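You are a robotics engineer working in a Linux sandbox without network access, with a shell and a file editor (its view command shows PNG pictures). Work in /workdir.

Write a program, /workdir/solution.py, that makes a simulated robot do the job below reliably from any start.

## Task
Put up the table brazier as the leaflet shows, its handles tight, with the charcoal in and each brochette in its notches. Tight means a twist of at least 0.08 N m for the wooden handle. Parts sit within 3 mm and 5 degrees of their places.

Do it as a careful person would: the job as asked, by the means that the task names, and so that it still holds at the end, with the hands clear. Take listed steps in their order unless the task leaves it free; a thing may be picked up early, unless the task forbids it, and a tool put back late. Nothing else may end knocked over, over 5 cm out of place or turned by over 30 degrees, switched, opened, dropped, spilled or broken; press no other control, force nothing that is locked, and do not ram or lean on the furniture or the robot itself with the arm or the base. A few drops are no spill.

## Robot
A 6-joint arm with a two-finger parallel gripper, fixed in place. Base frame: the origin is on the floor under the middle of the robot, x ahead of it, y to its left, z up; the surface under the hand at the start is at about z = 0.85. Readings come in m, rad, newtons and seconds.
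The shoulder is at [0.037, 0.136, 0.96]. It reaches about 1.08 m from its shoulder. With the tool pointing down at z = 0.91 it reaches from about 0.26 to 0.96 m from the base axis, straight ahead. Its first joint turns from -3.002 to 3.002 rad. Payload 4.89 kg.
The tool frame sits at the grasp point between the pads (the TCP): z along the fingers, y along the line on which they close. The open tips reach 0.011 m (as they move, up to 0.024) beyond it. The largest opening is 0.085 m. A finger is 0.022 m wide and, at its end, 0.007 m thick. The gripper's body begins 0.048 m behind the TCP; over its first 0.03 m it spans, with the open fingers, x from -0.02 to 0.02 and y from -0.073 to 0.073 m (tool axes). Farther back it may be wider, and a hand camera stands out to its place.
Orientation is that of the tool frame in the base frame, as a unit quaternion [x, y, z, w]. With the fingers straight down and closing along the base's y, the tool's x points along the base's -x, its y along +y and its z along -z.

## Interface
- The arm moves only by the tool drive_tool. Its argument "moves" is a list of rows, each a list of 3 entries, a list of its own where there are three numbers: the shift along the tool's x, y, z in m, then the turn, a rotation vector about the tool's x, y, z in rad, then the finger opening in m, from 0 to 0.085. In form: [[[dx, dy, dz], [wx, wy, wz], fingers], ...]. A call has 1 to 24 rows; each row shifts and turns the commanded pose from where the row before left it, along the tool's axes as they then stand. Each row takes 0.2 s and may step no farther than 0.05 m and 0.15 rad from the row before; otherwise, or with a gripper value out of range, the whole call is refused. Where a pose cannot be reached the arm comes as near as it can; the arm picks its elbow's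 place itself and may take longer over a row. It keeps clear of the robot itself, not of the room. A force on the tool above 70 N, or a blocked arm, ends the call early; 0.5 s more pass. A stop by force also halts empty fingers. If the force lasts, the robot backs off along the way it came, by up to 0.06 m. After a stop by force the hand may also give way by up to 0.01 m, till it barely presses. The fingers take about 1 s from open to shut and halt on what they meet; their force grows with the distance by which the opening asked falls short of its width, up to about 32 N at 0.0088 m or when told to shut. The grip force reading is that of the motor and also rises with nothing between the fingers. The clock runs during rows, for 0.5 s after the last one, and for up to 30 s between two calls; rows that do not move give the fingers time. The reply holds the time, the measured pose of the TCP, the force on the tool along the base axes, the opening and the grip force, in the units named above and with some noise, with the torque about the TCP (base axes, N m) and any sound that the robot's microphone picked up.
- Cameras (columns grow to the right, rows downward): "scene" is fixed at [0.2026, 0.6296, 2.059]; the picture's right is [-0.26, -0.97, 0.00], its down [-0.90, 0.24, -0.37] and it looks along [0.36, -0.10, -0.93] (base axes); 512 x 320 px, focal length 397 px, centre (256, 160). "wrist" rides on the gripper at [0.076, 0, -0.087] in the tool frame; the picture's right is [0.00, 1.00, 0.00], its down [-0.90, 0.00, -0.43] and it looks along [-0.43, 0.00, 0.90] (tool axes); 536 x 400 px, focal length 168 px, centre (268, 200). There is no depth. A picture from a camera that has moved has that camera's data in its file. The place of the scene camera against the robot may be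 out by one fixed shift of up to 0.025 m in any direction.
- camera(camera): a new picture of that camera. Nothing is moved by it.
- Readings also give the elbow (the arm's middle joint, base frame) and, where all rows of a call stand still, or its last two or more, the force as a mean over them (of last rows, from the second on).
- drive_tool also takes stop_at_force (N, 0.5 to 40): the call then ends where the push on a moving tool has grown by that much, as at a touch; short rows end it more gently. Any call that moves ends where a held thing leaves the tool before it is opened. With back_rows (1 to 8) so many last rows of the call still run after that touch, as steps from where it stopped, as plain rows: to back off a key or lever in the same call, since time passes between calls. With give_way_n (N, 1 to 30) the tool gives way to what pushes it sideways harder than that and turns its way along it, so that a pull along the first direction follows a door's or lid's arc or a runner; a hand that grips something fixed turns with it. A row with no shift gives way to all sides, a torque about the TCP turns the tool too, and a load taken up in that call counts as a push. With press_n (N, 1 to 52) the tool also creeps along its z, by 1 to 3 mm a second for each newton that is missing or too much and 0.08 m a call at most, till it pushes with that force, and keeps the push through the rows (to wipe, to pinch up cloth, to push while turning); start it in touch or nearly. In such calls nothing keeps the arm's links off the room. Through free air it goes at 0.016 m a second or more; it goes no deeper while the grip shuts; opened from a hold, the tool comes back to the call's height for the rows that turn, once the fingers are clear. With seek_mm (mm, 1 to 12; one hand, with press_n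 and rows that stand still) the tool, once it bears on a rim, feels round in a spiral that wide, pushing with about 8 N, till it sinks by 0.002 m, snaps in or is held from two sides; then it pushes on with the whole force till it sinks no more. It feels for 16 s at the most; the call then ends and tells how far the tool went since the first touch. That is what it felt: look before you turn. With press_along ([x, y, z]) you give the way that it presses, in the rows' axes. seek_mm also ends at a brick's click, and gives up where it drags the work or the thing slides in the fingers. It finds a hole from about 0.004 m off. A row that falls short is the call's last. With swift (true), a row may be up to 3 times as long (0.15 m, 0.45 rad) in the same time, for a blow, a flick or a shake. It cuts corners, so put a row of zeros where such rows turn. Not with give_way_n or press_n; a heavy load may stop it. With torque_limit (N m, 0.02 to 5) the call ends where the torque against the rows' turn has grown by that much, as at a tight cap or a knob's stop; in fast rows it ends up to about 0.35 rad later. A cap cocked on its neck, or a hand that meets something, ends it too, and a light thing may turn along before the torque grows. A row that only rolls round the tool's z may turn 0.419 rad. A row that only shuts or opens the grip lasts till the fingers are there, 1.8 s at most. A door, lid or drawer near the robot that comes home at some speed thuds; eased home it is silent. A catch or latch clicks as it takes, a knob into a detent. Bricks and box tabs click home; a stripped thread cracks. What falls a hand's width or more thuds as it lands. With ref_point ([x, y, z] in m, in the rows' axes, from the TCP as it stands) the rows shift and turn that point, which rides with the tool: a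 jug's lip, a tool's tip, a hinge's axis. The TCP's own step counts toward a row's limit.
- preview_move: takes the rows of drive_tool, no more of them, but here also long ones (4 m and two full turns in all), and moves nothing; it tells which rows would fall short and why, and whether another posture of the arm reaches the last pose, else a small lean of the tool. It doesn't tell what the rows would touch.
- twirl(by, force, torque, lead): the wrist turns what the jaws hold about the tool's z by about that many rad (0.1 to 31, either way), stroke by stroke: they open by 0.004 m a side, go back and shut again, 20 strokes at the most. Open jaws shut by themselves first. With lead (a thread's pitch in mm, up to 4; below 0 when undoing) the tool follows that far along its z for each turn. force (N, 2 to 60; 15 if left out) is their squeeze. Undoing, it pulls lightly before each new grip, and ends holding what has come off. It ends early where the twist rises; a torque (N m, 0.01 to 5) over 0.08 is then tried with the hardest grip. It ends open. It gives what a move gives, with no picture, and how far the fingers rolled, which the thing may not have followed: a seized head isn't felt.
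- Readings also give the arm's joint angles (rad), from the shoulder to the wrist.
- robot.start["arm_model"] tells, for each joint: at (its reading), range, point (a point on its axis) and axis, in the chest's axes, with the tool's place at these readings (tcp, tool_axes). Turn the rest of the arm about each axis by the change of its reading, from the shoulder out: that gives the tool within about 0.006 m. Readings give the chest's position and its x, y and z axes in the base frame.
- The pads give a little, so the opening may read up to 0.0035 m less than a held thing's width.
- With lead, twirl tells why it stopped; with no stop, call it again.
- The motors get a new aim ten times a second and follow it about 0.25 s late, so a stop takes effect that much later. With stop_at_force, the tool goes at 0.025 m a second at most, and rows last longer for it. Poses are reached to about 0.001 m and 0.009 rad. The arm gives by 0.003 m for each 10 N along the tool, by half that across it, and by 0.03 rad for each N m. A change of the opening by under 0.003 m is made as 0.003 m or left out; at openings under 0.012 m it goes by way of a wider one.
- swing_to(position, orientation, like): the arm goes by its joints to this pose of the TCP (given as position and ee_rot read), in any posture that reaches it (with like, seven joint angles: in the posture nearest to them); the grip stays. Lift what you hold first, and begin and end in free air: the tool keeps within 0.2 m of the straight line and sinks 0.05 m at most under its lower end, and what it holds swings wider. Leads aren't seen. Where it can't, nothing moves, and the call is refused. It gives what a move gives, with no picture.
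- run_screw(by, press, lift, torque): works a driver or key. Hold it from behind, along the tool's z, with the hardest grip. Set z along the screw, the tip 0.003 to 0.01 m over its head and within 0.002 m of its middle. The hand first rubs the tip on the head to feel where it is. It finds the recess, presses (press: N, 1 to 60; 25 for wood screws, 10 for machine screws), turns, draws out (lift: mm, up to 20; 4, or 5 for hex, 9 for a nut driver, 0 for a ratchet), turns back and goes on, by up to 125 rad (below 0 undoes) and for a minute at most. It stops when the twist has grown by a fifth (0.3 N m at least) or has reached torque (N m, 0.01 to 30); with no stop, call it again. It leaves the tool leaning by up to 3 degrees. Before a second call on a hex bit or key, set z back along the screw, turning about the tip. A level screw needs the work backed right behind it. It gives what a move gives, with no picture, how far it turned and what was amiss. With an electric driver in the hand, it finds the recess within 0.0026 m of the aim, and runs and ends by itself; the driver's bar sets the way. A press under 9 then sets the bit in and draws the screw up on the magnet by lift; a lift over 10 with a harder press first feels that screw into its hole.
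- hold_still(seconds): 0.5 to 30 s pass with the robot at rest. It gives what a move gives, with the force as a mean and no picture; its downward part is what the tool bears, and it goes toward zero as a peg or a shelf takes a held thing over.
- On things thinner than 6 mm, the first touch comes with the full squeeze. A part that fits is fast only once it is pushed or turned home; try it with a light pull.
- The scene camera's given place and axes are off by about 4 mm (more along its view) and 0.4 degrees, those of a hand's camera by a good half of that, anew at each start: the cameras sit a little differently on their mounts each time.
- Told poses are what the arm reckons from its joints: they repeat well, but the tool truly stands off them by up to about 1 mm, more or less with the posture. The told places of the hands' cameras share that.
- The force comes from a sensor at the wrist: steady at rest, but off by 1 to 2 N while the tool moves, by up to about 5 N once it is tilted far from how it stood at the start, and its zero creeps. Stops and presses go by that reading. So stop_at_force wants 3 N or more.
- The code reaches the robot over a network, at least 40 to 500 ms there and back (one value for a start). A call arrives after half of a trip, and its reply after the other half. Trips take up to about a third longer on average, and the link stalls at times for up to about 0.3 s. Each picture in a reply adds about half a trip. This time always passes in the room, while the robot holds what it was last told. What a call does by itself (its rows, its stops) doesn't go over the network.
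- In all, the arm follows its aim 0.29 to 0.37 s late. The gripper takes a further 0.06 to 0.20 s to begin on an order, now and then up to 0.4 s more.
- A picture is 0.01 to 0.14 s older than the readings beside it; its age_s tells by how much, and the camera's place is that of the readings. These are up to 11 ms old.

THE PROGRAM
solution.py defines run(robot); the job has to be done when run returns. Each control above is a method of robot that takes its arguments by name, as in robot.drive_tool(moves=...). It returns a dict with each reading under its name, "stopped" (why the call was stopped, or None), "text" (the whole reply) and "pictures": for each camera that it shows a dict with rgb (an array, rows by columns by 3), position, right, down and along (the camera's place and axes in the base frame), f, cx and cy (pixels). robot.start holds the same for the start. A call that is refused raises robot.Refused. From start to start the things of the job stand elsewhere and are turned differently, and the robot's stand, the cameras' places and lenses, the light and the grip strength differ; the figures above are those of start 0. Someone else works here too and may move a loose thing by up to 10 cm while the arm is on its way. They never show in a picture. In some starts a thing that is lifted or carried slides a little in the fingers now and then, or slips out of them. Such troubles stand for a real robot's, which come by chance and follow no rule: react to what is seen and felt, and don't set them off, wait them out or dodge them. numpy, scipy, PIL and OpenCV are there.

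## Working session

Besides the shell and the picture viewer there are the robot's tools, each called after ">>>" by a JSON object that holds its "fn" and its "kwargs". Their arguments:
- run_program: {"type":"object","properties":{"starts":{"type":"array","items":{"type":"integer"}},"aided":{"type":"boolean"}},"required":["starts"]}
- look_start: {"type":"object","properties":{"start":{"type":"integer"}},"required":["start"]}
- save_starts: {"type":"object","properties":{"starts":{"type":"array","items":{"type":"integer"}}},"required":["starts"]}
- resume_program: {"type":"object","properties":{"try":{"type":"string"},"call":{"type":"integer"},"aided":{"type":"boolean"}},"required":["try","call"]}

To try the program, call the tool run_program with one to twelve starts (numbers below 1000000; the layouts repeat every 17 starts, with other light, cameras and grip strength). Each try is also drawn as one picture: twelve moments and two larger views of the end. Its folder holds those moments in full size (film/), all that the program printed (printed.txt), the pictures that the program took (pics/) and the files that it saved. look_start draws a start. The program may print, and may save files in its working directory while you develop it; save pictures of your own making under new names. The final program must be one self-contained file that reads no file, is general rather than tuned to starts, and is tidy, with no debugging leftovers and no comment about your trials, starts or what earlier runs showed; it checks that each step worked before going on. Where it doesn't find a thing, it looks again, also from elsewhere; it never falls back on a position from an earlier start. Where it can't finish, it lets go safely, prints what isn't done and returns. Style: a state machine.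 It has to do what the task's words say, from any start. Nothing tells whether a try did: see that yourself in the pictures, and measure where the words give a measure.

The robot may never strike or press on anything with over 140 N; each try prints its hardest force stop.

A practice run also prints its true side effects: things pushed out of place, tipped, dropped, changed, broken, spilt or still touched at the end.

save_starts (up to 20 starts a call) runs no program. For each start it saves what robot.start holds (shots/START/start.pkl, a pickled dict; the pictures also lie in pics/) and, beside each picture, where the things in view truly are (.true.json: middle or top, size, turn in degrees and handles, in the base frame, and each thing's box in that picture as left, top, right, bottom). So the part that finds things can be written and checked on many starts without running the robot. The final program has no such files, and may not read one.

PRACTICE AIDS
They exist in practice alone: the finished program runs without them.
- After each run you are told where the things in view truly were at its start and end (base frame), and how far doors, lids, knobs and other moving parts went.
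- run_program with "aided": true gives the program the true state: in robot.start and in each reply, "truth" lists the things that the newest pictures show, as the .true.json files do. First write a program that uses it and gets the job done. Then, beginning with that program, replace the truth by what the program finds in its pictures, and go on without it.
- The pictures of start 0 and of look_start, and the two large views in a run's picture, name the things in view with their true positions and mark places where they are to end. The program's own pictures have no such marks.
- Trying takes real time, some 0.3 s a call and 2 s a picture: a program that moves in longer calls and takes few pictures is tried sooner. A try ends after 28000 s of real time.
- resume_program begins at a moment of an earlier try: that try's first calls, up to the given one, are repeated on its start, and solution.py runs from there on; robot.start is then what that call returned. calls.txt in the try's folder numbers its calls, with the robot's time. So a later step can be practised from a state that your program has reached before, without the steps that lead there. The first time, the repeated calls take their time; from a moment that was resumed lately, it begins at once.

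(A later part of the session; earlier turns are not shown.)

>>> {"fn": "run_program", "kwargs": {"starts": [52,53,55,56,57,59,60,62,63,64,65,67], "aided": true}}

```text
start 52: the program ran to its end; ended at 2189 s after 850 calls; force stops 0; side effects: none; picture: runs/031_start52/film.png
truly, at the start (base frame, m): brazier frame middle [0.642, 0.365, 0.898], turned -90.0 degrees; ash pan middle [0.585, 0.86, 0.868], turned 36.0 degrees; fire grate middle [0.592, 0.673, 0.873], turned 19.0 degrees; charcoal briquette middle [0.775, 0.417, 0.866], turned 170.0 degrees; charcoal briquette middle [0.477, 0.468, 0.86], turned -135.0 degrees; charcoal briquette middle [0.483, 0.294, 0.86], turned -95.0 degrees; charcoal briquette middle [0.551, 0.381, 0.872], turned 127.0 degrees; charcoal briquette middle [0.542, 0.275, 0.872], turned -90.0 degrees; charcoal briquette middle [0.507, 0.212, 0.865], turned -77.0 degrees; end plate middle [0.574, 0.572, 0.892], turned 0.0 degrees; notched side middle [0.743, 0.485, 0.892], turned -90.0 degrees; end plate middle [0.574, 0.156, 0.892], turned 0.0 degrees; notched side middle [0.743, 0.245, 0.892], turned -90.0 degrees; kefta brochette middle [0.665, 0.113, 0.878], turned -90.0 degrees; chicken brochette middle [0.665, 0.035, 0.878], turned -90.0 degrees; pepper brochette middle [0.666, -0.043, 0.878], turned -90.0 degrees
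truly, at the end (base frame, m): brazier frame middle [0.642, 0.365, 0.898], turned -90.0 degrees; ash pan middle [0.642, 0.366, 0.9], turned 90.0 degrees; fire grate middle [0.641, 0.366, 0.919], turned 90.0 degrees; charcoal briquette middle [0.619, 0.366, 0.922], turned 169.0 degrees; charcoal briquette middle [0.664, 0.433, 0.922], turned -136.0 degrees; charcoal briquette middle [0.618, 0.297, 0.922], turned -98.0 degrees; charcoal briquette middle [0.665, 0.366, 0.922], turned 110.0 degrees; charcoal briquette middle [0.666, 0.297, 0.922], turned -90.0 degrees; charcoal briquette middle [0.618, 0.434, 0.922], turned -45.0 degrees; end plate middle [0.642, 0.48, 0.922], turned 0.0 degrees; notched side middle [0.592, 0.365, 0.922], turned -90.0 degrees; end plate middle [0.642, 0.249, 0.922], turned 0.0 degrees; notched side middle [0.692, 0.365, 0.922], turned -90.0 degrees; kefta brochette middle [0.62, 0.28, 0.947], turned -90.0 degrees; chicken brochette middle [0.619, 0.314, 0.947], turned -90.0 degrees; pepper brochette middle [0.619, 0.348, 0.947], turned -90.0 degrees
57 step 0 CARRY DROP at [-36 455  38]
356 step 10 CARRY DROP at [ 70 -40 143]
463 step 12 CARRY DROP at [-139  -82   61]
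603 step 14 PICK DROP at [  22 -252   37]
747 step 18 CARRY DROP at [   4 -229   98]
772 step 18 CARRY the arm did not get through (out of reach)
the brazier is put up
end 850 undone [] t 3242

start 53: the program ran to its end; ended at 2039 s after 808 calls; force stops 0; side effects: none; picture: runs/031_start53/film.png
truly, at the start (base frame, m): brazier frame middle [0.692, 0.415, 0.898], turned -90.0 degrees; ash pan middle [0.613, 0.887, 0.87], turned 114.0 degrees; fire grate middle [0.692, 0.715, 0.873], turned 0.0 degrees; charcoal briquette middle [0.555, 0.572, 0.864], turned 89.0 degrees; charcoal briquette middle [0.542, 0.456, 0.86], turned -28.0 degrees; charcoal briquette middle [0.498, 0.309, 0.86], turned -178.0 degrees; charcoal briquette middle [0.505, 0.354, 0.86], turned -14.0 degrees; charcoal briquette middle [0.578, 0.288, 0.872], turned 122.0 degrees; charcoal briquette middle [0.54, 0.399, 0.86], turned -173.0 degrees; end plate middle [0.624, 0.622, 0.892], turned 0.0 degrees; notched side middle [0.793, 0.535, 0.892], turned -90.0 degrees; end plate middle [0.624, 0.206, 0.892], turned 0.0 degrees; notched side middle [0.793, 0.295, 0.892], turned -90.0 degrees; kefta brochette middle [0.715, 0.163, 0.878], turned -90.0 degrees; chicken brochette middle [0.715, 0.085, 0.878], turned -90.0 degrees; pepper brochette middle [0.715, 0.007, 0.878], turned -90.0 degrees
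truly, at the end (base frame, m): brazier frame middle [0.691, 0.415, 0.898], turned -90.0 degrees; ash pan middle [0.691, 0.416, 0.9], turned 90.0 degrees; fire grate middle [0.691, 0.416, 0.919], turned 90.0 degrees; charcoal briquette middle [0.668, 0.484, 0.922], turned -39.0 degrees; charcoal briquette middle [0.714, 0.484, 0.922], turned 3.0 degrees; charcoal briquette middle [0.667, 0.416, 0.922], turned 164.0 degrees; charcoal briquette middle [0.668, 0.348, 0.922], turned -61.0 degrees; charcoal briquette middle [0.715, 0.348, 0.922], turned 118.0 degrees; charcoal briquette middle [0.715, 0.416, 0.922], turned 174.0 degrees; end plate middle [0.691, 0.53, 0.922], turned 0.0 degrees; notched side middle [0.741, 0.415, 0.922], turned -90.0 degrees; end plate middle [0.691, 0.299, 0.922], turned 0.0 degrees; notched side middle [0.641, 0.414, 0.922], turned -90.0 degrees; kefta brochette middle [0.67, 0.33, 0.947], turned -90.0 degrees; chicken brochette middle [0.669, 0.363, 0.947], turned -89.0 degrees; pepper brochette middle [0.669, 0.397, 0.947], turned -90.0 degrees
507 step 13 CARRY DROP at [-150 -327   49]
596 step 15 CARRY DROP at [ -7 -88 133]
649 step 16 CARRY DROP at [  41 -252   95]
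729 step 18 CARRY DROP at [  22 -326   72]
the brazier is put up
end 808 undone [] t 3107

start 55: the program ran to its end; ended at 2533 s after 941 calls; force stops 0; side effects: none; picture: runs/031_start55/film.png
truly, at the start (base frame, m): brazier frame middle [0.792, 0.365, 0.898], turned -90.0 degrees; ash pan middle [0.734, 0.83, 0.87], turned -167.0 degrees; fire grate middle [0.702, 0.674, 0.873], turned 7.0 degrees; charcoal briquette middle [0.691, 0.529, 0.872], turned 95.0 degrees; charcoal briquette middle [0.653, 0.465, 0.864], turned 90.0 degrees; charcoal briquette middle [0.657, 0.395, 0.865], turned 145.0 degrees; charcoal briquette middle [0.704, 0.213, 0.872], turned 32.0 degrees; charcoal briquette middle [0.598, 0.231, 0.86], turned -160.0 degrees; charcoal briquette middle [0.637, 0.289, 0.86], turned 131.0 degrees; end plate middle [0.724, 0.572, 0.892], turned 0.0 degrees; notched side middle [0.893, 0.485, 0.892], turned -90.0 degrees; end plate middle [0.724, 0.156, 0.892], turned 0.0 degrees; notched side middle [0.893, 0.245, 0.892], turned -90.0 degrees; kefta brochette middle [0.815, 0.113, 0.878], turned -90.0 degrees; chicken brochette middle [0.815, 0.035, 0.878], turned -90.0 degrees; pepper brochette middle [0.816, -0.043, 0.878], turned -90.0 degrees
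truly, at the end (base frame, m): brazier frame middle [0.792, 0.365, 0.898], turned -90.0 degrees; ash pan middle [0.791, 0.365, 0.9], turned -90.0 degrees; fire grate middle [0.793, 0.365, 0.919], turned 91.0 degrees; charcoal briquette middle [0.816, 0.433, 0.922], turned 34.0 degrees; charcoal briquette middle [0.77, 0.433, 0.922], turned -73.0 degrees; charcoal briquette middle [0.769, 0.364, 0.922], turned 153.0 degrees; charcoal briquette middle [0.816, 0.297, 0.922], turned -12.0 degrees; charcoal briquette middle [0.77, 0.297, 0.922], turned -149.0 degrees; charcoal briquette middle [0.817, 0.365, 0.922], turned 112.0 degrees; end plate middle [0.724, 0.572, 0.892], turned 0.0 degrees; notched side middle [0.893, 0.485, 0.892], turned -90.0 degrees; end plate middle [0.724, 0.156, 0.892], turned 0.0 degrees; notched side middle [0.893, 0.245, 0.892], turned -90.0 degrees; kefta brochette middle [0.815, 0.113, 0.878], turned -90.0 degrees; chicken brochette middle [0.816, 0.035, 0.878], turned -90.0 degrees; pepper brochette middle [0.816, -0.043, 0.878], turned -90.0 degrees
56 step 0 CARRY DROP at [-46 441  36]
77 step 0 PICK the arm did not get through (stopped in row 7: the held thing left the tool; the commanded pose is now the mea
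131 step 1 CARRY DROP at [-88 307  81]
181 step 1 SET the grate does not go into its place
237 step 1 SET the grate does not go into its place
471 step 7 CHECK the briquette is gone from its place
519 step 7 CHOOSE one briquette is missing
556 step 7 CHOOSE one briquette is missing
576 step 7 CHOOSE one briquette is missing
615 step 7 CHOOSE one briquette is missing
652 step 7 CHOOSE one briquette is missing
672 step 7 CHOOSE one briquette is missing
711 step 7 CHOOSE one briquette is missing
748 step 7 CHOOSE one briquette is missing
768 step 7 CHOOSE one briquette is missing
807 step 7 CHOOSE one briquette is missing
844 step 7 CHOOSE one briquette is missing
864 step 7 CHOOSE one briquette is missing
903 step 7 CHOOSE one briquette is missing
940 step 7 CHOOSE one briquette is missing
not done: briquette, end plate, end plate, notched side, notched side, handle, handle, kefta brochette, chicken brochette, pepper brochette, pepper brochette, chicken brochette, kefta brochette
end 941 undone [7, 8, 9, 10, 11, 12, 13, 14, 15, 16, 17, 18, 19] t 3877

start 56: the program ran to its end; ended at 2872 s after 1163 calls; force stops 0; side effects: none; picture: runs/031_start56/film.png
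truly, at the start (base frame, m): brazier frame middle [0.692, 0.315, 0.898], turned -90.0 degrees; ash pan middle [0.675, 0.816, 0.867], turned 26.0 degrees; fire grate middle [0.692, 0.615, 0.873], turned 0.0 degrees; charcoal briquette middle [0.588, 0.481, 0.872], turned 72.0 degrees; charcoal briquette middle [0.592, 0.405, 0.872], turned -90.0 degrees; charcoal briquette middle [0.514, 0.305, 0.86], turned 84.0 degrees; charcoal briquette middle [0.513, 0.172, 0.86], turned -46.0 degrees; charcoal briquette middle [0.551, 0.181, 0.864], turned -88.0 degrees; charcoal briquette middle [0.604, 0.335, 0.872], turned -18.0 degrees; end plate middle [0.624, 0.522, 0.892], turned 0.0 degrees; notched side middle [0.793, 0.435, 0.892], turned -90.0 degrees; end plate middle [0.624, 0.106, 0.892], turned 0.0 degrees; notched side middle [0.793, 0.195, 0.892], turned -90.0 degrees; kefta brochette middle [0.715, 0.063, 0.878], turned -90.0 degrees; chicken brochette middle [0.715, -0.015, 0.878], turned -90.0 degrees; pepper brochette middle [0.715, -0.093, 0.878], turned -90.0 degrees
truly, at the end (base frame, m): brazier frame middle [0.692, 0.315, 0.898], turned -90.0 degrees; ash pan middle [0.693, 0.316, 0.9], turned 89.0 degrees; fire grate middle [0.691, 0.315, 0.919], turned 90.0 degrees; charcoal briquette middle [0.715, 0.383, 0.922], turned 12.0 degrees; charcoal briquette middle [0.714, 0.315, 0.922], turned -119.0 degrees; charcoal briquette middle [0.668, 0.314, 0.922], turned 83.0 degrees; charcoal briquette middle [0.668, 0.246, 0.922], turned -33.0 degrees; charcoal briquette middle [0.669, 0.383, 0.922], turned 52.0 degrees; charcoal briquette middle [0.716, 0.247, 0.922], turned -7.0 degrees; end plate middle [0.692, 0.431, 0.922], turned 0.0 degrees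; notched side middle [0.741, 0.315, 0.927], turned -90.0 degrees; end plate middle [0.69, 0.2, 0.922], turned 0.0 degrees; notched side middle [0.804, 0.218, 0.874], turned -68.0 degrees; kefta brochette middle [0.715, 0.063, 0.878], turned -90.0 degrees; chicken brochette middle [0.715, -0.015, 0.878], turned -90.0 degrees; pepper brochette middle [0.715, -0.093, 0.878], turned -90.0 degrees
194 step 5 CARRY DROP at [-66 -59  80]
276 step 6 SET the briquette does not go into its place
393 step 9 CARRY DROP at [ -24 -131  118]
448 step 9 DRAG there is no way to take the end plate
458 step 9 EXAMINE the end plate is not where it was
476 step 9 EXAMINE the end plate is not where it was
484 step 9 EXAMINE there is no view of the end plate
484 step 9 EXAMINE there is no view of the end plate
535 step 9 EXAMINE the end plate is not where it was
591 step 10 CARRY DROP at [ 36 -74 152]
633 step 10 CHECK the notched side is off its place by 5.6 mm and 2.9 degrees
666 step 10 CHECK the notched side is off its place by 5.5 mm and 3.2 degrees
716 step 10 CHECK the notched side is off its place by 5.4 mm and 0.3 degrees
748 step 10 CHECK the notched side is off its place by 5.4 mm and 3.1 degrees
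777 step 10 CHECK the notched side is off its place by 5.4 mm and 0.3 degrees
843 step 10 CHECK the notched side is off its place by 5.5 mm and 3.0 degrees
876 step 10 CHECK the notched side is off its place by 5.6 mm and 0.5 degrees
908 step 10 CHECK the notched side is off its place by 5.4 mm and 0.2 degrees
981 step 10 CHECK the notched side is off its place by 5.4 mm and 3.3 degrees
1011 step 10 CHECK the notched side is off its place by 5.3 mm and 0.3 degrees
1046 step 10 CHECK the notched side is off its place by 5.3 mm and 1.1 degrees
1097 step 10 CHECK the notched side is off its place by 5.4 mm and 3.0 degrees
1130 step 10 CHECK the notched side is off its place by 5.3 mm and 0.7 degrees
1161 step 10 CHECK the notched side is off its place by 5.5 mm and 2.9 degrees
not done: notched side, notched side, handle, handle, kefta brochette, chicken brochette, pepper brochette, pepper brochette, chicken brochette, kefta brochette
end 1163 undone [10, 11, 12, 13, 14, 15, 16, 17, 18, 19] t 4553

start 57: the program ran to its end; ended at 2355 s after 846 calls; force stops 0; side effects: none; picture: runs/031_start57/film.png
truly, at the start (base frame, m): brazier frame middle [0.592, 0.315, 0.898], turned -90.0 degrees; ash pan middle [0.58, 0.783, 0.87], turned 115.0 degrees; fire grate middle [0.525, 0.598, 0.873], turned 171.0 degrees; charcoal briquette middle [0.739, 0.583, 0.864], turned 84.0 degrees; charcoal briquette middle [0.413, 0.42, 0.86], turned 172.0 degrees; charcoal briquette middle [0.488, 0.255, 0.872], turned 18.0 degrees; charcoal briquette middle [0.41, 0.168, 0.86], turned -147.0 degrees; charcoal briquette middle [0.409, 0.343, 0.86], turned -105.0 degrees; charcoal briquette middle [0.436, 0.24, 0.86], turned 102.0 degrees; end plate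 middle [0.524, 0.522, 0.892], turned 0.0 degrees; notched side middle [0.693, 0.435, 0.892], turned -90.0 degrees; end plate middle [0.524, 0.106, 0.892], turned 0.0 degrees; notched side middle [0.693, 0.195, 0.892], turned -90.0 degrees; kefta brochette middle [0.615, 0.063, 0.878], turned -90.0 degrees; chicken brochette middle [0.616, -0.015, 0.878], turned -90.0 degrees; pepper brochette middle [0.616, -0.093, 0.878], turned -90.0 degrees
truly, at the end (base frame, m): brazier frame middle [0.592, 0.315, 0.898], turned -90.0 degrees; ash pan middle [0.593, 0.314, 0.9], turned 90.0 degrees; fire grate middle [0.592, 0.315, 0.919], turned -90.0 degrees; charcoal briquette middle [0.569, 0.384, 0.922], turned -13.0 degrees; charcoal briquette middle [0.616, 0.384, 0.922], turned 173.0 degrees; charcoal briquette middle [0.615, 0.246, 0.922], turned 15.0 degrees; charcoal briquette middle [0.567, 0.248, 0.922], turned -136.0 degrees; charcoal briquette middle [0.568, 0.315, 0.922], turned -118.0 degrees; charcoal briquette middle [0.615, 0.315, 0.922], turned 32.0 degrees; end plate middle [0.593, 0.431, 0.922], turned 0.0 degrees; notched side middle [0.541, 0.315, 0.922], turned -90.0 degrees; end plate middle [0.592, 0.2, 0.922], turned 0.0 degrees; notched side middle [0.643, 0.315, 0.922], turned -90.0 degrees; kefta brochette middle [0.571, 0.23, 0.947], turned -90.0 degrees; chicken brochette middle [0.57, 0.264, 0.947], turned -90.0 degrees; pepper brochette middle [0.57, 0.298, 0.947], turned -90.0 degrees
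135 step 3 CARRY DROP at [-25 -19  93]
233 step 6 EXAMINE the briquette is not where it was
400 step 10 CARRY DROP at [ 101 -119   58]
451 step 11 CARRY DROP at [100 120  96]
537 step 12 CARRY DROP at [-177 -215   36]
744 step 17 CARRY DROP at [  23 -447   53]
the brazier is put up
end 846 undone [] t 3264

start 59: the program ran to its end; ended at 2041 s after 740 calls; force stops 0; side effects: none; picture: runs/031_start59/film.png
truly, at the start (base frame, m): brazier frame middle [0.592, 0.465, 0.898], turned -90.0 degrees; ash pan middle [0.532, 0.911, 0.87], turned -6.0 degrees; fire grate middle [0.514, 0.767, 0.873], turned -179.0 degrees; charcoal briquette middle [0.483, 0.631, 0.872], turned 48.0 degrees; charcoal briquette middle [0.415, 0.581, 0.86], turned 89.0 degrees; charcoal briquette middle [0.411, 0.412, 0.86], turned -130.0 degrees; charcoal briquette middle [0.492, 0.461, 0.872], turned -9.0 degrees; charcoal briquette middle [0.411, 0.357, 0.86], turned 41.0 degrees; charcoal briquette middle [0.496, 0.386, 0.872], turned 104.0 degrees; end plate middle [0.524, 0.672, 0.892], turned 0.0 degrees; notched side middle [0.693, 0.585, 0.892], turned -90.0 degrees; end plate middle [0.524, 0.256, 0.892], turned 0.0 degrees; notched side middle [0.693, 0.345, 0.892], turned -90.0 degrees; kefta brochette middle [0.615, 0.213, 0.878], turned -90.0 degrees; chicken brochette middle [0.615, 0.135, 0.878], turned -90.0 degrees; pepper brochette middle [0.615, 0.057, 0.878], turned -90.0 degrees
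truly, at the end (base frame, m): brazier frame middle [0.592, 0.465, 0.898], turned -90.0 degrees; ash pan middle [0.593, 0.465, 0.9], turned -90.0 degrees; fire grate middle [0.592, 0.465, 0.919], turned -90.0 degrees; charcoal briquette middle [0.568, 0.533, 0.922], turned 14.0 degrees; charcoal briquette middle [0.616, 0.533, 0.922], turned 75.0 degrees; charcoal briquette middle [0.568, 0.397, 0.922], turned -148.0 degrees; charcoal briquette middle [0.616, 0.465, 0.922], turned -40.0 degrees; charcoal briquette middle [0.568, 0.466, 0.922], turned 14.0 degrees; charcoal briquette middle [0.615, 0.397, 0.922], turned 136.0 degrees; end plate middle [0.592, 0.581, 0.922], turned 0.0 degrees; notched side middle [0.643, 0.466, 0.922], turned -90.0 degrees; end plate middle [0.592, 0.35, 0.922], turned 0.0 degrees; notched side middle [0.542, 0.465, 0.922], turned -90.0 degrees; kefta brochette middle [0.57, 0.381, 0.947], turned -90.0 degrees; chicken brochette middle [0.57, 0.415, 0.947], turned -90.0 degrees; pepper brochette middle [0.57, 0.448, 0.947], turned -90.0 degrees
183 step 4 CARRY DROP at [-167   23  104]
202 step 4 EXAMINE the briquette is not where it was
676 step 18 CHECK the chicken brochette is off its place by 2.2 mm and 1.0 degrees
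the brazier is put up
end 740 undone [] t 2971

start 60: the program ran to its end; ended at 2567 s after 940 calls; force stops 0; side effects: none; picture: runs/031_start60/film.png
truly, at the start (base frame, m): brazier frame middle [0.742, 0.365, 0.898], turned -90.0 degrees; ash pan middle [0.687, 0.849, 0.869], turned -57.0 degrees; fire grate middle [0.714, 0.674, 0.873], turned -178.0 degrees; charcoal briquette middle [0.649, 0.5, 0.872], turned 169.0 degrees; charcoal briquette middle [0.642, 0.455, 0.872], turned -90.0 degrees; charcoal briquette middle [0.603, 0.377, 0.864], turned -89.0 degrees; charcoal briquette middle [0.546, 0.39, 0.86], turned 2.0 degrees; charcoal briquette middle [0.557, 0.298, 0.86], turned 103.0 degrees; charcoal briquette middle [0.566, 0.224, 0.86], turned 133.0 degrees; end plate middle [0.674, 0.572, 0.892], turned 0.0 degrees; notched side middle [0.843, 0.485, 0.892], turned -90.0 degrees; end plate middle [0.674, 0.156, 0.892], turned 0.0 degrees; notched side middle [0.843, 0.245, 0.892], turned -90.0 degrees; kefta brochette middle [0.765, 0.113, 0.878], turned -90.0 degrees; chicken brochette middle [0.765, 0.035, 0.878], turned -90.0 degrees; pepper brochette middle [0.766, -0.043, 0.878], turned -90.0 degrees
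truly, at the end (base frame, m): brazier frame middle [0.742, 0.365, 0.898], turned -90.0 degrees; ash pan middle [0.742, 0.366, 0.9], turned -90.0 degrees; fire grate middle [0.741, 0.365, 0.919], turned -91.0 degrees; charcoal briquette middle [0.763, 0.365, 0.922], turned -163.0 degrees; charcoal briquette middle [0.763, 0.296, 0.922], turned -103.0 degrees; charcoal briquette middle [0.718, 0.433, 0.922], turned 166.0 degrees; charcoal briquette middle [0.765, 0.432, 0.922], turned -10.0 degrees; charcoal briquette middle [0.716, 0.297, 0.922], turned 104.0 degrees; charcoal briquette middle [0.717, 0.365, 0.922], turned 118.0 degrees; end plate middle [0.741, 0.48, 0.922], turned 0.0 degrees; notched side middle [0.692, 0.365, 0.922], turned -90.0 degrees; end plate middle [0.742, 0.25, 0.922], turned 0.0 degrees; notched side middle [0.792, 0.365, 0.922], turned -90.0 degrees; kefta brochette middle [0.72, 0.28, 0.947], turned -90.0 degrees; chicken brochette middle [0.72, 0.314, 0.947], turned -90.0 degrees; pepper brochette middle [0.72, 0.347, 0.947], turned -90.0 degrees
83 step 0 CARRY DROP at [-284  -11   77]
100 step 0 PICK the arm did not get through (stopped in row 5: the held thing left the tool; the commanded pose is now the mea
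129 step 0 CHECK the ash pan is off its place by 3.1 mm and 0.2 degrees
239 step 2 EXAMINE the briquette is not where it was
533 step 11 CARRY DROP at [ 34  65 168]
602 step 12 PICK the handle has been moved
669 step 13 PICK the handle has been moved
the brazier is put up
end 940 undone [] t 3726

start 62: the program ran to its end; ended at 1990 s after 809 calls; force stops 0; side effects: none; picture: runs/031_start62/film.png
truly, at the start (base frame, m): brazier frame middle [0.592, 0.315, 0.898], turned -90.0 degrees; ash pan middle [0.592, 0.73, 0.87], turned 0.0 degrees; fire grate middle [0.592, 0.615, 0.873], turned 0.0 degrees; charcoal briquette middle [0.448, 0.488, 0.864], turned -95.0 degrees; charcoal briquette middle [0.437, 0.403, 0.86], turned 7.0 degrees; charcoal briquette middle [0.492, 0.345, 0.872], turned -90.0 degrees; charcoal briquette middle [0.477, 0.296, 0.872], turned -171.0 degrees; charcoal briquette middle [0.409, 0.26, 0.86], turned -61.0 degrees; charcoal briquette middle [0.409, 0.173, 0.86], turned -29.0 degrees; end plate middle [0.524, 0.522, 0.892], turned 0.0 degrees; notched side middle [0.693, 0.435, 0.892], turned -90.0 degrees; end plate middle [0.524, 0.106, 0.892], turned 0.0 degrees; notched side middle [0.693, 0.195, 0.892], turned -90.0 degrees; kefta brochette middle [0.615, 0.063, 0.878], turned -90.0 degrees; chicken brochette middle [0.615, -0.015, 0.878], turned -90.0 degrees; pepper brochette middle [0.615, -0.093, 0.878], turned -90.0 degrees
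truly, at the end (base frame, m): brazier frame middle [0.592, 0.315, 0.898], turned -90.0 degrees; ash pan middle [0.592, 0.314, 0.9], turned 90.0 degrees; fire grate middle [0.591, 0.315, 0.919], turned 90.0 degrees; charcoal briquette middle [0.568, 0.383, 0.922], turned 41.0 degrees; charcoal briquette middle [0.614, 0.383, 0.922], turned 19.0 degrees; charcoal briquette middle [0.615, 0.314, 0.922], turned -107.0 degrees; charcoal briquette middle [0.614, 0.246, 0.922], turned 158.0 degrees; charcoal briquette middle [0.568, 0.247, 0.922], turned -60.0 degrees; charcoal briquette middle [0.568, 0.315, 0.922], turned -30.0 degrees; end plate middle [0.592, 0.43, 0.922], turned -1.0 degrees; notched side middle [0.541, 0.315, 0.922], turned 90.0 degrees; end plate middle [0.591, 0.2, 0.922], turned 0.0 degrees; notched side middle [0.641, 0.315, 0.922], turned -90.0 degrees; kefta brochette middle [0.57, 0.229, 0.947], turned 90.0 degrees; chicken brochette middle [0.571, 0.264, 0.947], turned -90.0 degrees; pepper brochette middle [0.569, 0.297, 0.947], turned -90.0 degrees
57 step 0 CARRY DROP at [ -7 348  70]
564 step 14 CARRY DROP at [  22 -249   87]
619 step 15 CARRY the arm did not get through (stopped in row 5: the held thing left the tool; the commanded pose is now the mea
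704 step 17 CARRY DROP at [  29 -433   63]
the brazier is put up
end 809 undone [] t 2973

start 63: the program ran to its end; ended at 2042 s after 816 calls; force stops 0; side effects: none; picture: runs/031_start63/film.png
truly, at the start (base frame, m): brazier frame middle [0.692, 0.365, 0.898], turned -90.0 degrees; ash pan middle [0.666, 0.831, 0.87], turned 12.0 degrees; fire grate middle [0.692, 0.665, 0.873], turned 0.0 degrees; charcoal briquette middle [0.592, 0.515, 0.872], turned -90.0 degrees; charcoal briquette middle [0.543, 0.478, 0.86], turned -41.0 degrees; charcoal briquette middle [0.592, 0.299, 0.872], turned 126.0 degrees; charcoal briquette middle [0.545, 0.36, 0.86], turned -126.0 degrees; charcoal briquette middle [0.507, 0.298, 0.86], turned 110.0 degrees; charcoal briquette middle [0.527, 0.219, 0.86], turned 30.0 degrees; end plate middle [0.624, 0.572, 0.892], turned 0.0 degrees; notched side middle [0.793, 0.485, 0.892], turned -90.0 degrees; end plate middle [0.624, 0.156, 0.892], turned 0.0 degrees; notched side middle [0.793, 0.245, 0.892], turned -90.0 degrees; kefta brochette middle [0.715, 0.113, 0.878], turned -90.0 degrees; chicken brochette middle [0.715, 0.035, 0.878], turned -90.0 degrees; pepper brochette middle [0.715, -0.043, 0.878], turned -90.0 degrees
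truly, at the end (base frame, m): brazier frame middle [0.692, 0.365, 0.898], turned -90.0 degrees; ash pan middle [0.692, 0.365, 0.9], turned 90.0 degrees; fire grate middle [0.692, 0.365, 0.919], turned 90.0 degrees; charcoal briquette middle [0.716, 0.432, 0.922], turned -163.0 degrees; charcoal briquette middle [0.668, 0.365, 0.922], turned -46.0 degrees; charcoal briquette middle [0.715, 0.296, 0.922], turned 129.0 degrees; charcoal briquette middle [0.715, 0.364, 0.922], turned -132.0 degrees; charcoal briquette middle [0.668, 0.297, 0.922], turned 63.0 degrees; charcoal briquette middle [0.668, 0.433, 0.922], turned 40.0 degrees; end plate middle [0.691, 0.48, 0.922], turned 0.0 degrees; notched side middle [0.641, 0.365, 0.922], turned -90.0 degrees; end plate middle [0.693, 0.249, 0.922], turned 0.0 degrees; notched side middle [0.742, 0.365, 0.922], turned -90.0 degrees; kefta brochette middle [0.669, 0.279, 0.947], turned -90.0 degrees; chicken brochette middle [0.67, 0.313, 0.947], turned -90.0 degrees; pepper brochette middle [0.669, 0.349, 0.947], turned -90.0 degrees
189 step 5 CARRY DROP at [-51 -65  91]
334 step 9 CARRY DROP at [ -86 -175   98]
567 step 13 CARRY DROP at [-146 -354   51]
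710 step 17 CARRY DROP at [ -78 -292   90]
the brazier is put up
end 816 undone [] t 3060

start 64: the program ran to its end; ended at 2134 s after 862 calls; force stops 0; side effects: none; picture: runs/031_start64/film.png
truly, at the start (base frame, m): brazier frame middle [0.742, 0.365, 0.898], turned -90.0 degrees; ash pan middle [0.703, 0.84, 0.869], turned -39.0 degrees; fire grate middle [0.742, 0.665, 0.873], turned 0.0 degrees; charcoal briquette middle [0.642, 0.515, 0.872], turned -90.0 degrees; charcoal briquette middle [0.567, 0.446, 0.86], turned 108.0 degrees; charcoal briquette middle [0.544, 0.375, 0.86], turned 159.0 degrees; charcoal briquette middle [0.553, 0.3, 0.86], turned 108.0 degrees; charcoal briquette middle [0.598, 0.38, 0.86], turned 36.0 degrees; charcoal briquette middle [0.629, 0.28, 0.872], turned 24.0 degrees; end plate middle [0.674, 0.572, 0.892], turned 0.0 degrees; notched side middle [0.843, 0.485, 0.892], turned -90.0 degrees; end plate middle [0.674, 0.156, 0.892], turned 0.0 degrees; notched side middle [0.843, 0.245, 0.892], turned -90.0 degrees; kefta brochette middle [0.765, 0.113, 0.878], turned -90.0 degrees; chicken brochette middle [0.765, 0.035, 0.878], turned -90.0 degrees; pepper brochette middle [0.765, -0.043, 0.878], turned -90.0 degrees
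truly, at the end (base frame, m): brazier frame middle [0.742, 0.365, 0.898], turned -90.0 degrees; ash pan middle [0.741, 0.365, 0.9], turned -90.0 degrees; fire grate middle [0.743, 0.365, 0.919], turned 90.0 degrees; charcoal briquette middle [0.766, 0.433, 0.922], turned -176.0 degrees; charcoal briquette middle [0.719, 0.365, 0.922], turned 82.0 degrees; charcoal briquette middle [0.719, 0.433, 0.922], turned 170.0 degrees; charcoal briquette middle [0.72, 0.296, 0.922], turned 102.0 degrees; charcoal briquette middle [0.765, 0.364, 0.922], turned 23.0 degrees; charcoal briquette middle [0.767, 0.296, 0.922], turned 10.0 degrees; end plate middle [0.742, 0.48, 0.922], turned 0.0 degrees; notched side middle [0.692, 0.366, 0.922], turned -90.0 degrees; end plate middle [0.742, 0.25, 0.922], turned 0.0 degrees; notched side middle [0.793, 0.365, 0.922], turned -90.0 degrees; kefta brochette middle [0.72, 0.281, 0.947], turned -91.0 degrees; chicken brochette middle [0.72, 0.315, 0.947], turned -91.0 degrees; pepper brochette middle [0.719, 0.348, 0.947], turned -90.0 degrees
78 step 0 CARRY DROP at [-290   67   41]
98 step 0 EXAMINE the ash pan is not where it was
201 step 3 CARRY DROP at [-107   -1   83]
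308 step 6 CARRY DROP at [-105   20   94]
676 step 16 CHECK the pepper brochette is off its place by 2.3 mm and 0.5 degrees
715 step 17 CARRY DROP at [  18 -435   39]
737 step 17 PICK the arm did not get through (stopped in row 8: the held thing left the tool; the commanded pose is now the mea
790 step 18 CARRY DROP at [-101 -124  126]
the brazier is put up
end 862 undone [] t 3328

start 65: the program ran to its end; ended at 2226 s after 824 calls; force stops 0; side effects: none; picture: runs/031_start65/film.png
truly, at the start (base frame, m): brazier frame middle [0.592, 0.315, 0.898], turned -90.0 degrees; ash pan middle [0.592, 0.73, 0.87], turned 0.0 degrees; fire grate middle [0.592, 0.615, 0.873], turned 0.0 degrees; charcoal briquette middle [0.492, 0.465, 0.872], turned -90.0 degrees; charcoal briquette middle [0.399, 0.422, 0.86], turned -154.0 degrees; charcoal briquette middle [0.44, 0.324, 0.86], turned -163.0 degrees; charcoal briquette middle [0.397, 0.267, 0.86], turned 138.0 degrees; charcoal briquette middle [0.507, 0.299, 0.872], turned -100.0 degrees; charcoal briquette middle [0.489, 0.206, 0.872], turned -163.0 degrees; end plate middle [0.524, 0.522, 0.892], turned 0.0 degrees; notched side middle [0.693, 0.435, 0.892], turned -90.0 degrees; end plate middle [0.524, 0.106, 0.892], turned 0.0 degrees; notched side middle [0.693, 0.195, 0.892], turned -90.0 degrees; kefta brochette middle [0.615, 0.063, 0.878], turned -90.0 degrees; chicken brochette middle [0.615, -0.015, 0.878], turned -90.0 degrees; pepper brochette middle [0.615, -0.093, 0.878], turned -90.0 degrees
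truly, at the end (base frame, m): brazier frame middle [0.592, 0.315, 0.898], turned -90.0 degrees; ash pan middle [0.592, 0.315, 0.9], turned 90.0 degrees; fire grate middle [0.592, 0.315, 0.919], turned 90.0 degrees; charcoal briquette middle [0.617, 0.383, 0.922], turned -142.0 degrees; charcoal briquette middle [0.568, 0.382, 0.922], turned -155.0 degrees; charcoal briquette middle [0.569, 0.247, 0.922], turned -160.0 degrees; charcoal briquette middle [0.568, 0.316, 0.922], turned 119.0 degrees; charcoal briquette middle [0.616, 0.247, 0.922], turned -98.0 degrees; charcoal briquette middle [0.615, 0.314, 0.922], turned -169.0 degrees; end plate middle [0.592, 0.199, 0.922], turned 180.0 degrees; notched side middle [0.542, 0.315, 0.922], turned -90.0 degrees; end plate middle [0.593, 0.43, 0.922], turned 0.0 degrees; notched side middle [0.643, 0.315, 0.922], turned -90.0 degrees; kefta brochette middle [0.57, 0.23, 0.947], turned -90.0 degrees; chicken brochette middle [0.571, 0.264, 0.947], turned -90.0 degrees; pepper brochette middle [0.569, 0.298, 0.947], turned -90.0 degrees
165 step 4 CARRY DROP at [-104   46   84]
303 step 8 CARRY DROP at [-80 190  60]
322 step 8 PICK the end plate has been moved
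334 step 8 DRAG the arm did not get through (out of reach)
744 step 18 CARRY DROP at [  22 -369   58]
763 step 18 PICK the chicken brochette has been moved
the brazier is put up
end 824 undone [] t 3288

start 67: the program ran to its end; ended at 3229 s after 1159 calls; force stops 0; side effects: none; picture: runs/031_start67/film.png
truly, at the start (base frame, m): brazier frame middle [0.742, 0.365, 0.898], turned -90.0 degrees; ash pan middle [0.721, 0.844, 0.869], turned 50.0 degrees; fire grate middle [0.742, 0.665, 0.873], turned 0.0 degrees; charcoal briquette middle [0.642, 0.515, 0.872], turned -90.0 degrees; charcoal briquette middle [0.648, 0.469, 0.872], turned -97.0 degrees; charcoal briquette middle [0.574, 0.252, 0.86], turned 67.0 degrees; charcoal briquette middle [0.636, 0.391, 0.872], turned 141.0 degrees; charcoal briquette middle [0.581, 0.343, 0.86], turned 97.0 degrees; charcoal briquette middle [0.631, 0.278, 0.872], turned -91.0 degrees; end plate middle [0.674, 0.572, 0.892], turned 0.0 degrees; notched side middle [0.843, 0.485, 0.892], turned -90.0 degrees; end plate middle [0.674, 0.156, 0.892], turned 0.0 degrees; notched side middle [0.843, 0.245, 0.892], turned -90.0 degrees; kefta brochette middle [0.765, 0.113, 0.878], turned -90.0 degrees; chicken brochette middle [0.765, 0.035, 0.878], turned -90.0 degrees; pepper brochette middle [0.766, -0.043, 0.878], turned -90.0 degrees
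truly, at the end (base frame, m): brazier frame middle [0.742, 0.365, 0.898], turned -90.0 degrees; ash pan middle [0.741, 0.364, 0.9], turned 90.0 degrees; fire grate middle [0.742, 0.365, 0.919], turned 90.0 degrees; charcoal briquette middle [0.719, 0.365, 0.922], turned 160.0 degrees; charcoal briquette middle [0.765, 0.433, 0.922], turned -36.0 degrees; charcoal briquette middle [0.719, 0.433, 0.922], turned 80.0 degrees; charcoal briquette middle [0.765, 0.364, 0.922], turned 124.0 degrees; charcoal briquette middle [0.718, 0.297, 0.922], turned 84.0 degrees; charcoal briquette middle [0.765, 0.297, 0.922], turned -90.0 degrees; end plate middle [0.742, 0.251, 0.922], turned 180.0 degrees; notched side middle [0.792, 0.365, 0.922], turned -90.0 degrees; end plate middle [0.742, 0.481, 0.922], turned 0.0 degrees; notched side middle [0.692, 0.366, 0.922], turned -90.0 degrees; kefta brochette middle [0.721, 0.281, 0.947], turned -90.0 degrees; chicken brochette middle [0.72, 0.314, 0.947], turned -90.0 degrees; pepper brochette middle [0.72, 0.348, 0.947], turned -90.0 degrees
84 step 1 CARRY the arm did not get through (stopped in row 6: the held thing left the tool; the commanded pose is now the mea
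304 step 8 CARRY DROP at [-67 193  68]
426 step 10 CARRY the arm did not get through (stopped in row 5: the held thing left the tool; the commanded pose is now the mea
532 step 12 CARRY DROP at [-187 -119   73]
678 step 15 CARRY DROP at [  17 -312   46]
699 step 15 PICK the chicken brochette is not in the fingers
836 step 19 CARRY DROP at [   5 -176  103]
859 step 19 CARRY there is no way to carry the kefta brochette
861 step 19 CARRY there is no way to carry the kefta brochette
918 step 15 CHECK the chicken brochette is gone from its place
974 step 15 CHECK the chicken brochette is gone from its place
1010 step 15 CHECK the chicken brochette is gone from its place
1069 step 15 PICK the chicken brochette has been moved
the brazier is put up
end 1159 undone [] t 4638
```

```bash
cd /workdir && ls && wc -l src/*.py && cat dev/vb.sh && ls runs | tail -20
```

```text
dev
pics
runs
shots
solution.py
src
start0
v
    96 src/00_head.py
   109 src/10_shape.py
   121 src/20_models.py
   134 src/30_vision.py
   224 src/40_kinds.py
    80 src/50_room.py
   154 src/55_search.py
   220 src/60_arm.py
   284 src/70_site.py
   189 src/80_plan.py
   437 src/90_job.py
  2048 total
#!/bin/bash
# vb.sh run from to
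echo "== $1"; awk -v a=$2 -v b=$3 '{n=0; for(i=1;i<=3;i++) if($i ~ /^[0-9]+$/){n=$i;break}} n>=a && n<=b' /workdir/runs/$1/verbose.txt | grep -v "^   stop" | sed 's/notched side/S/; s/the arm did not get through//; s/; the commanded.*//' | cut -c1-135
028_start43
028_start44
028_start46
028_start48
028_start49
028_start50
029_start49
030_start43
031_start52
031_start53
031_start55
031_start56
031_start57
031_start59
031_start60
031_start62
031_start63
031_start64
031_start65
031_start67
```

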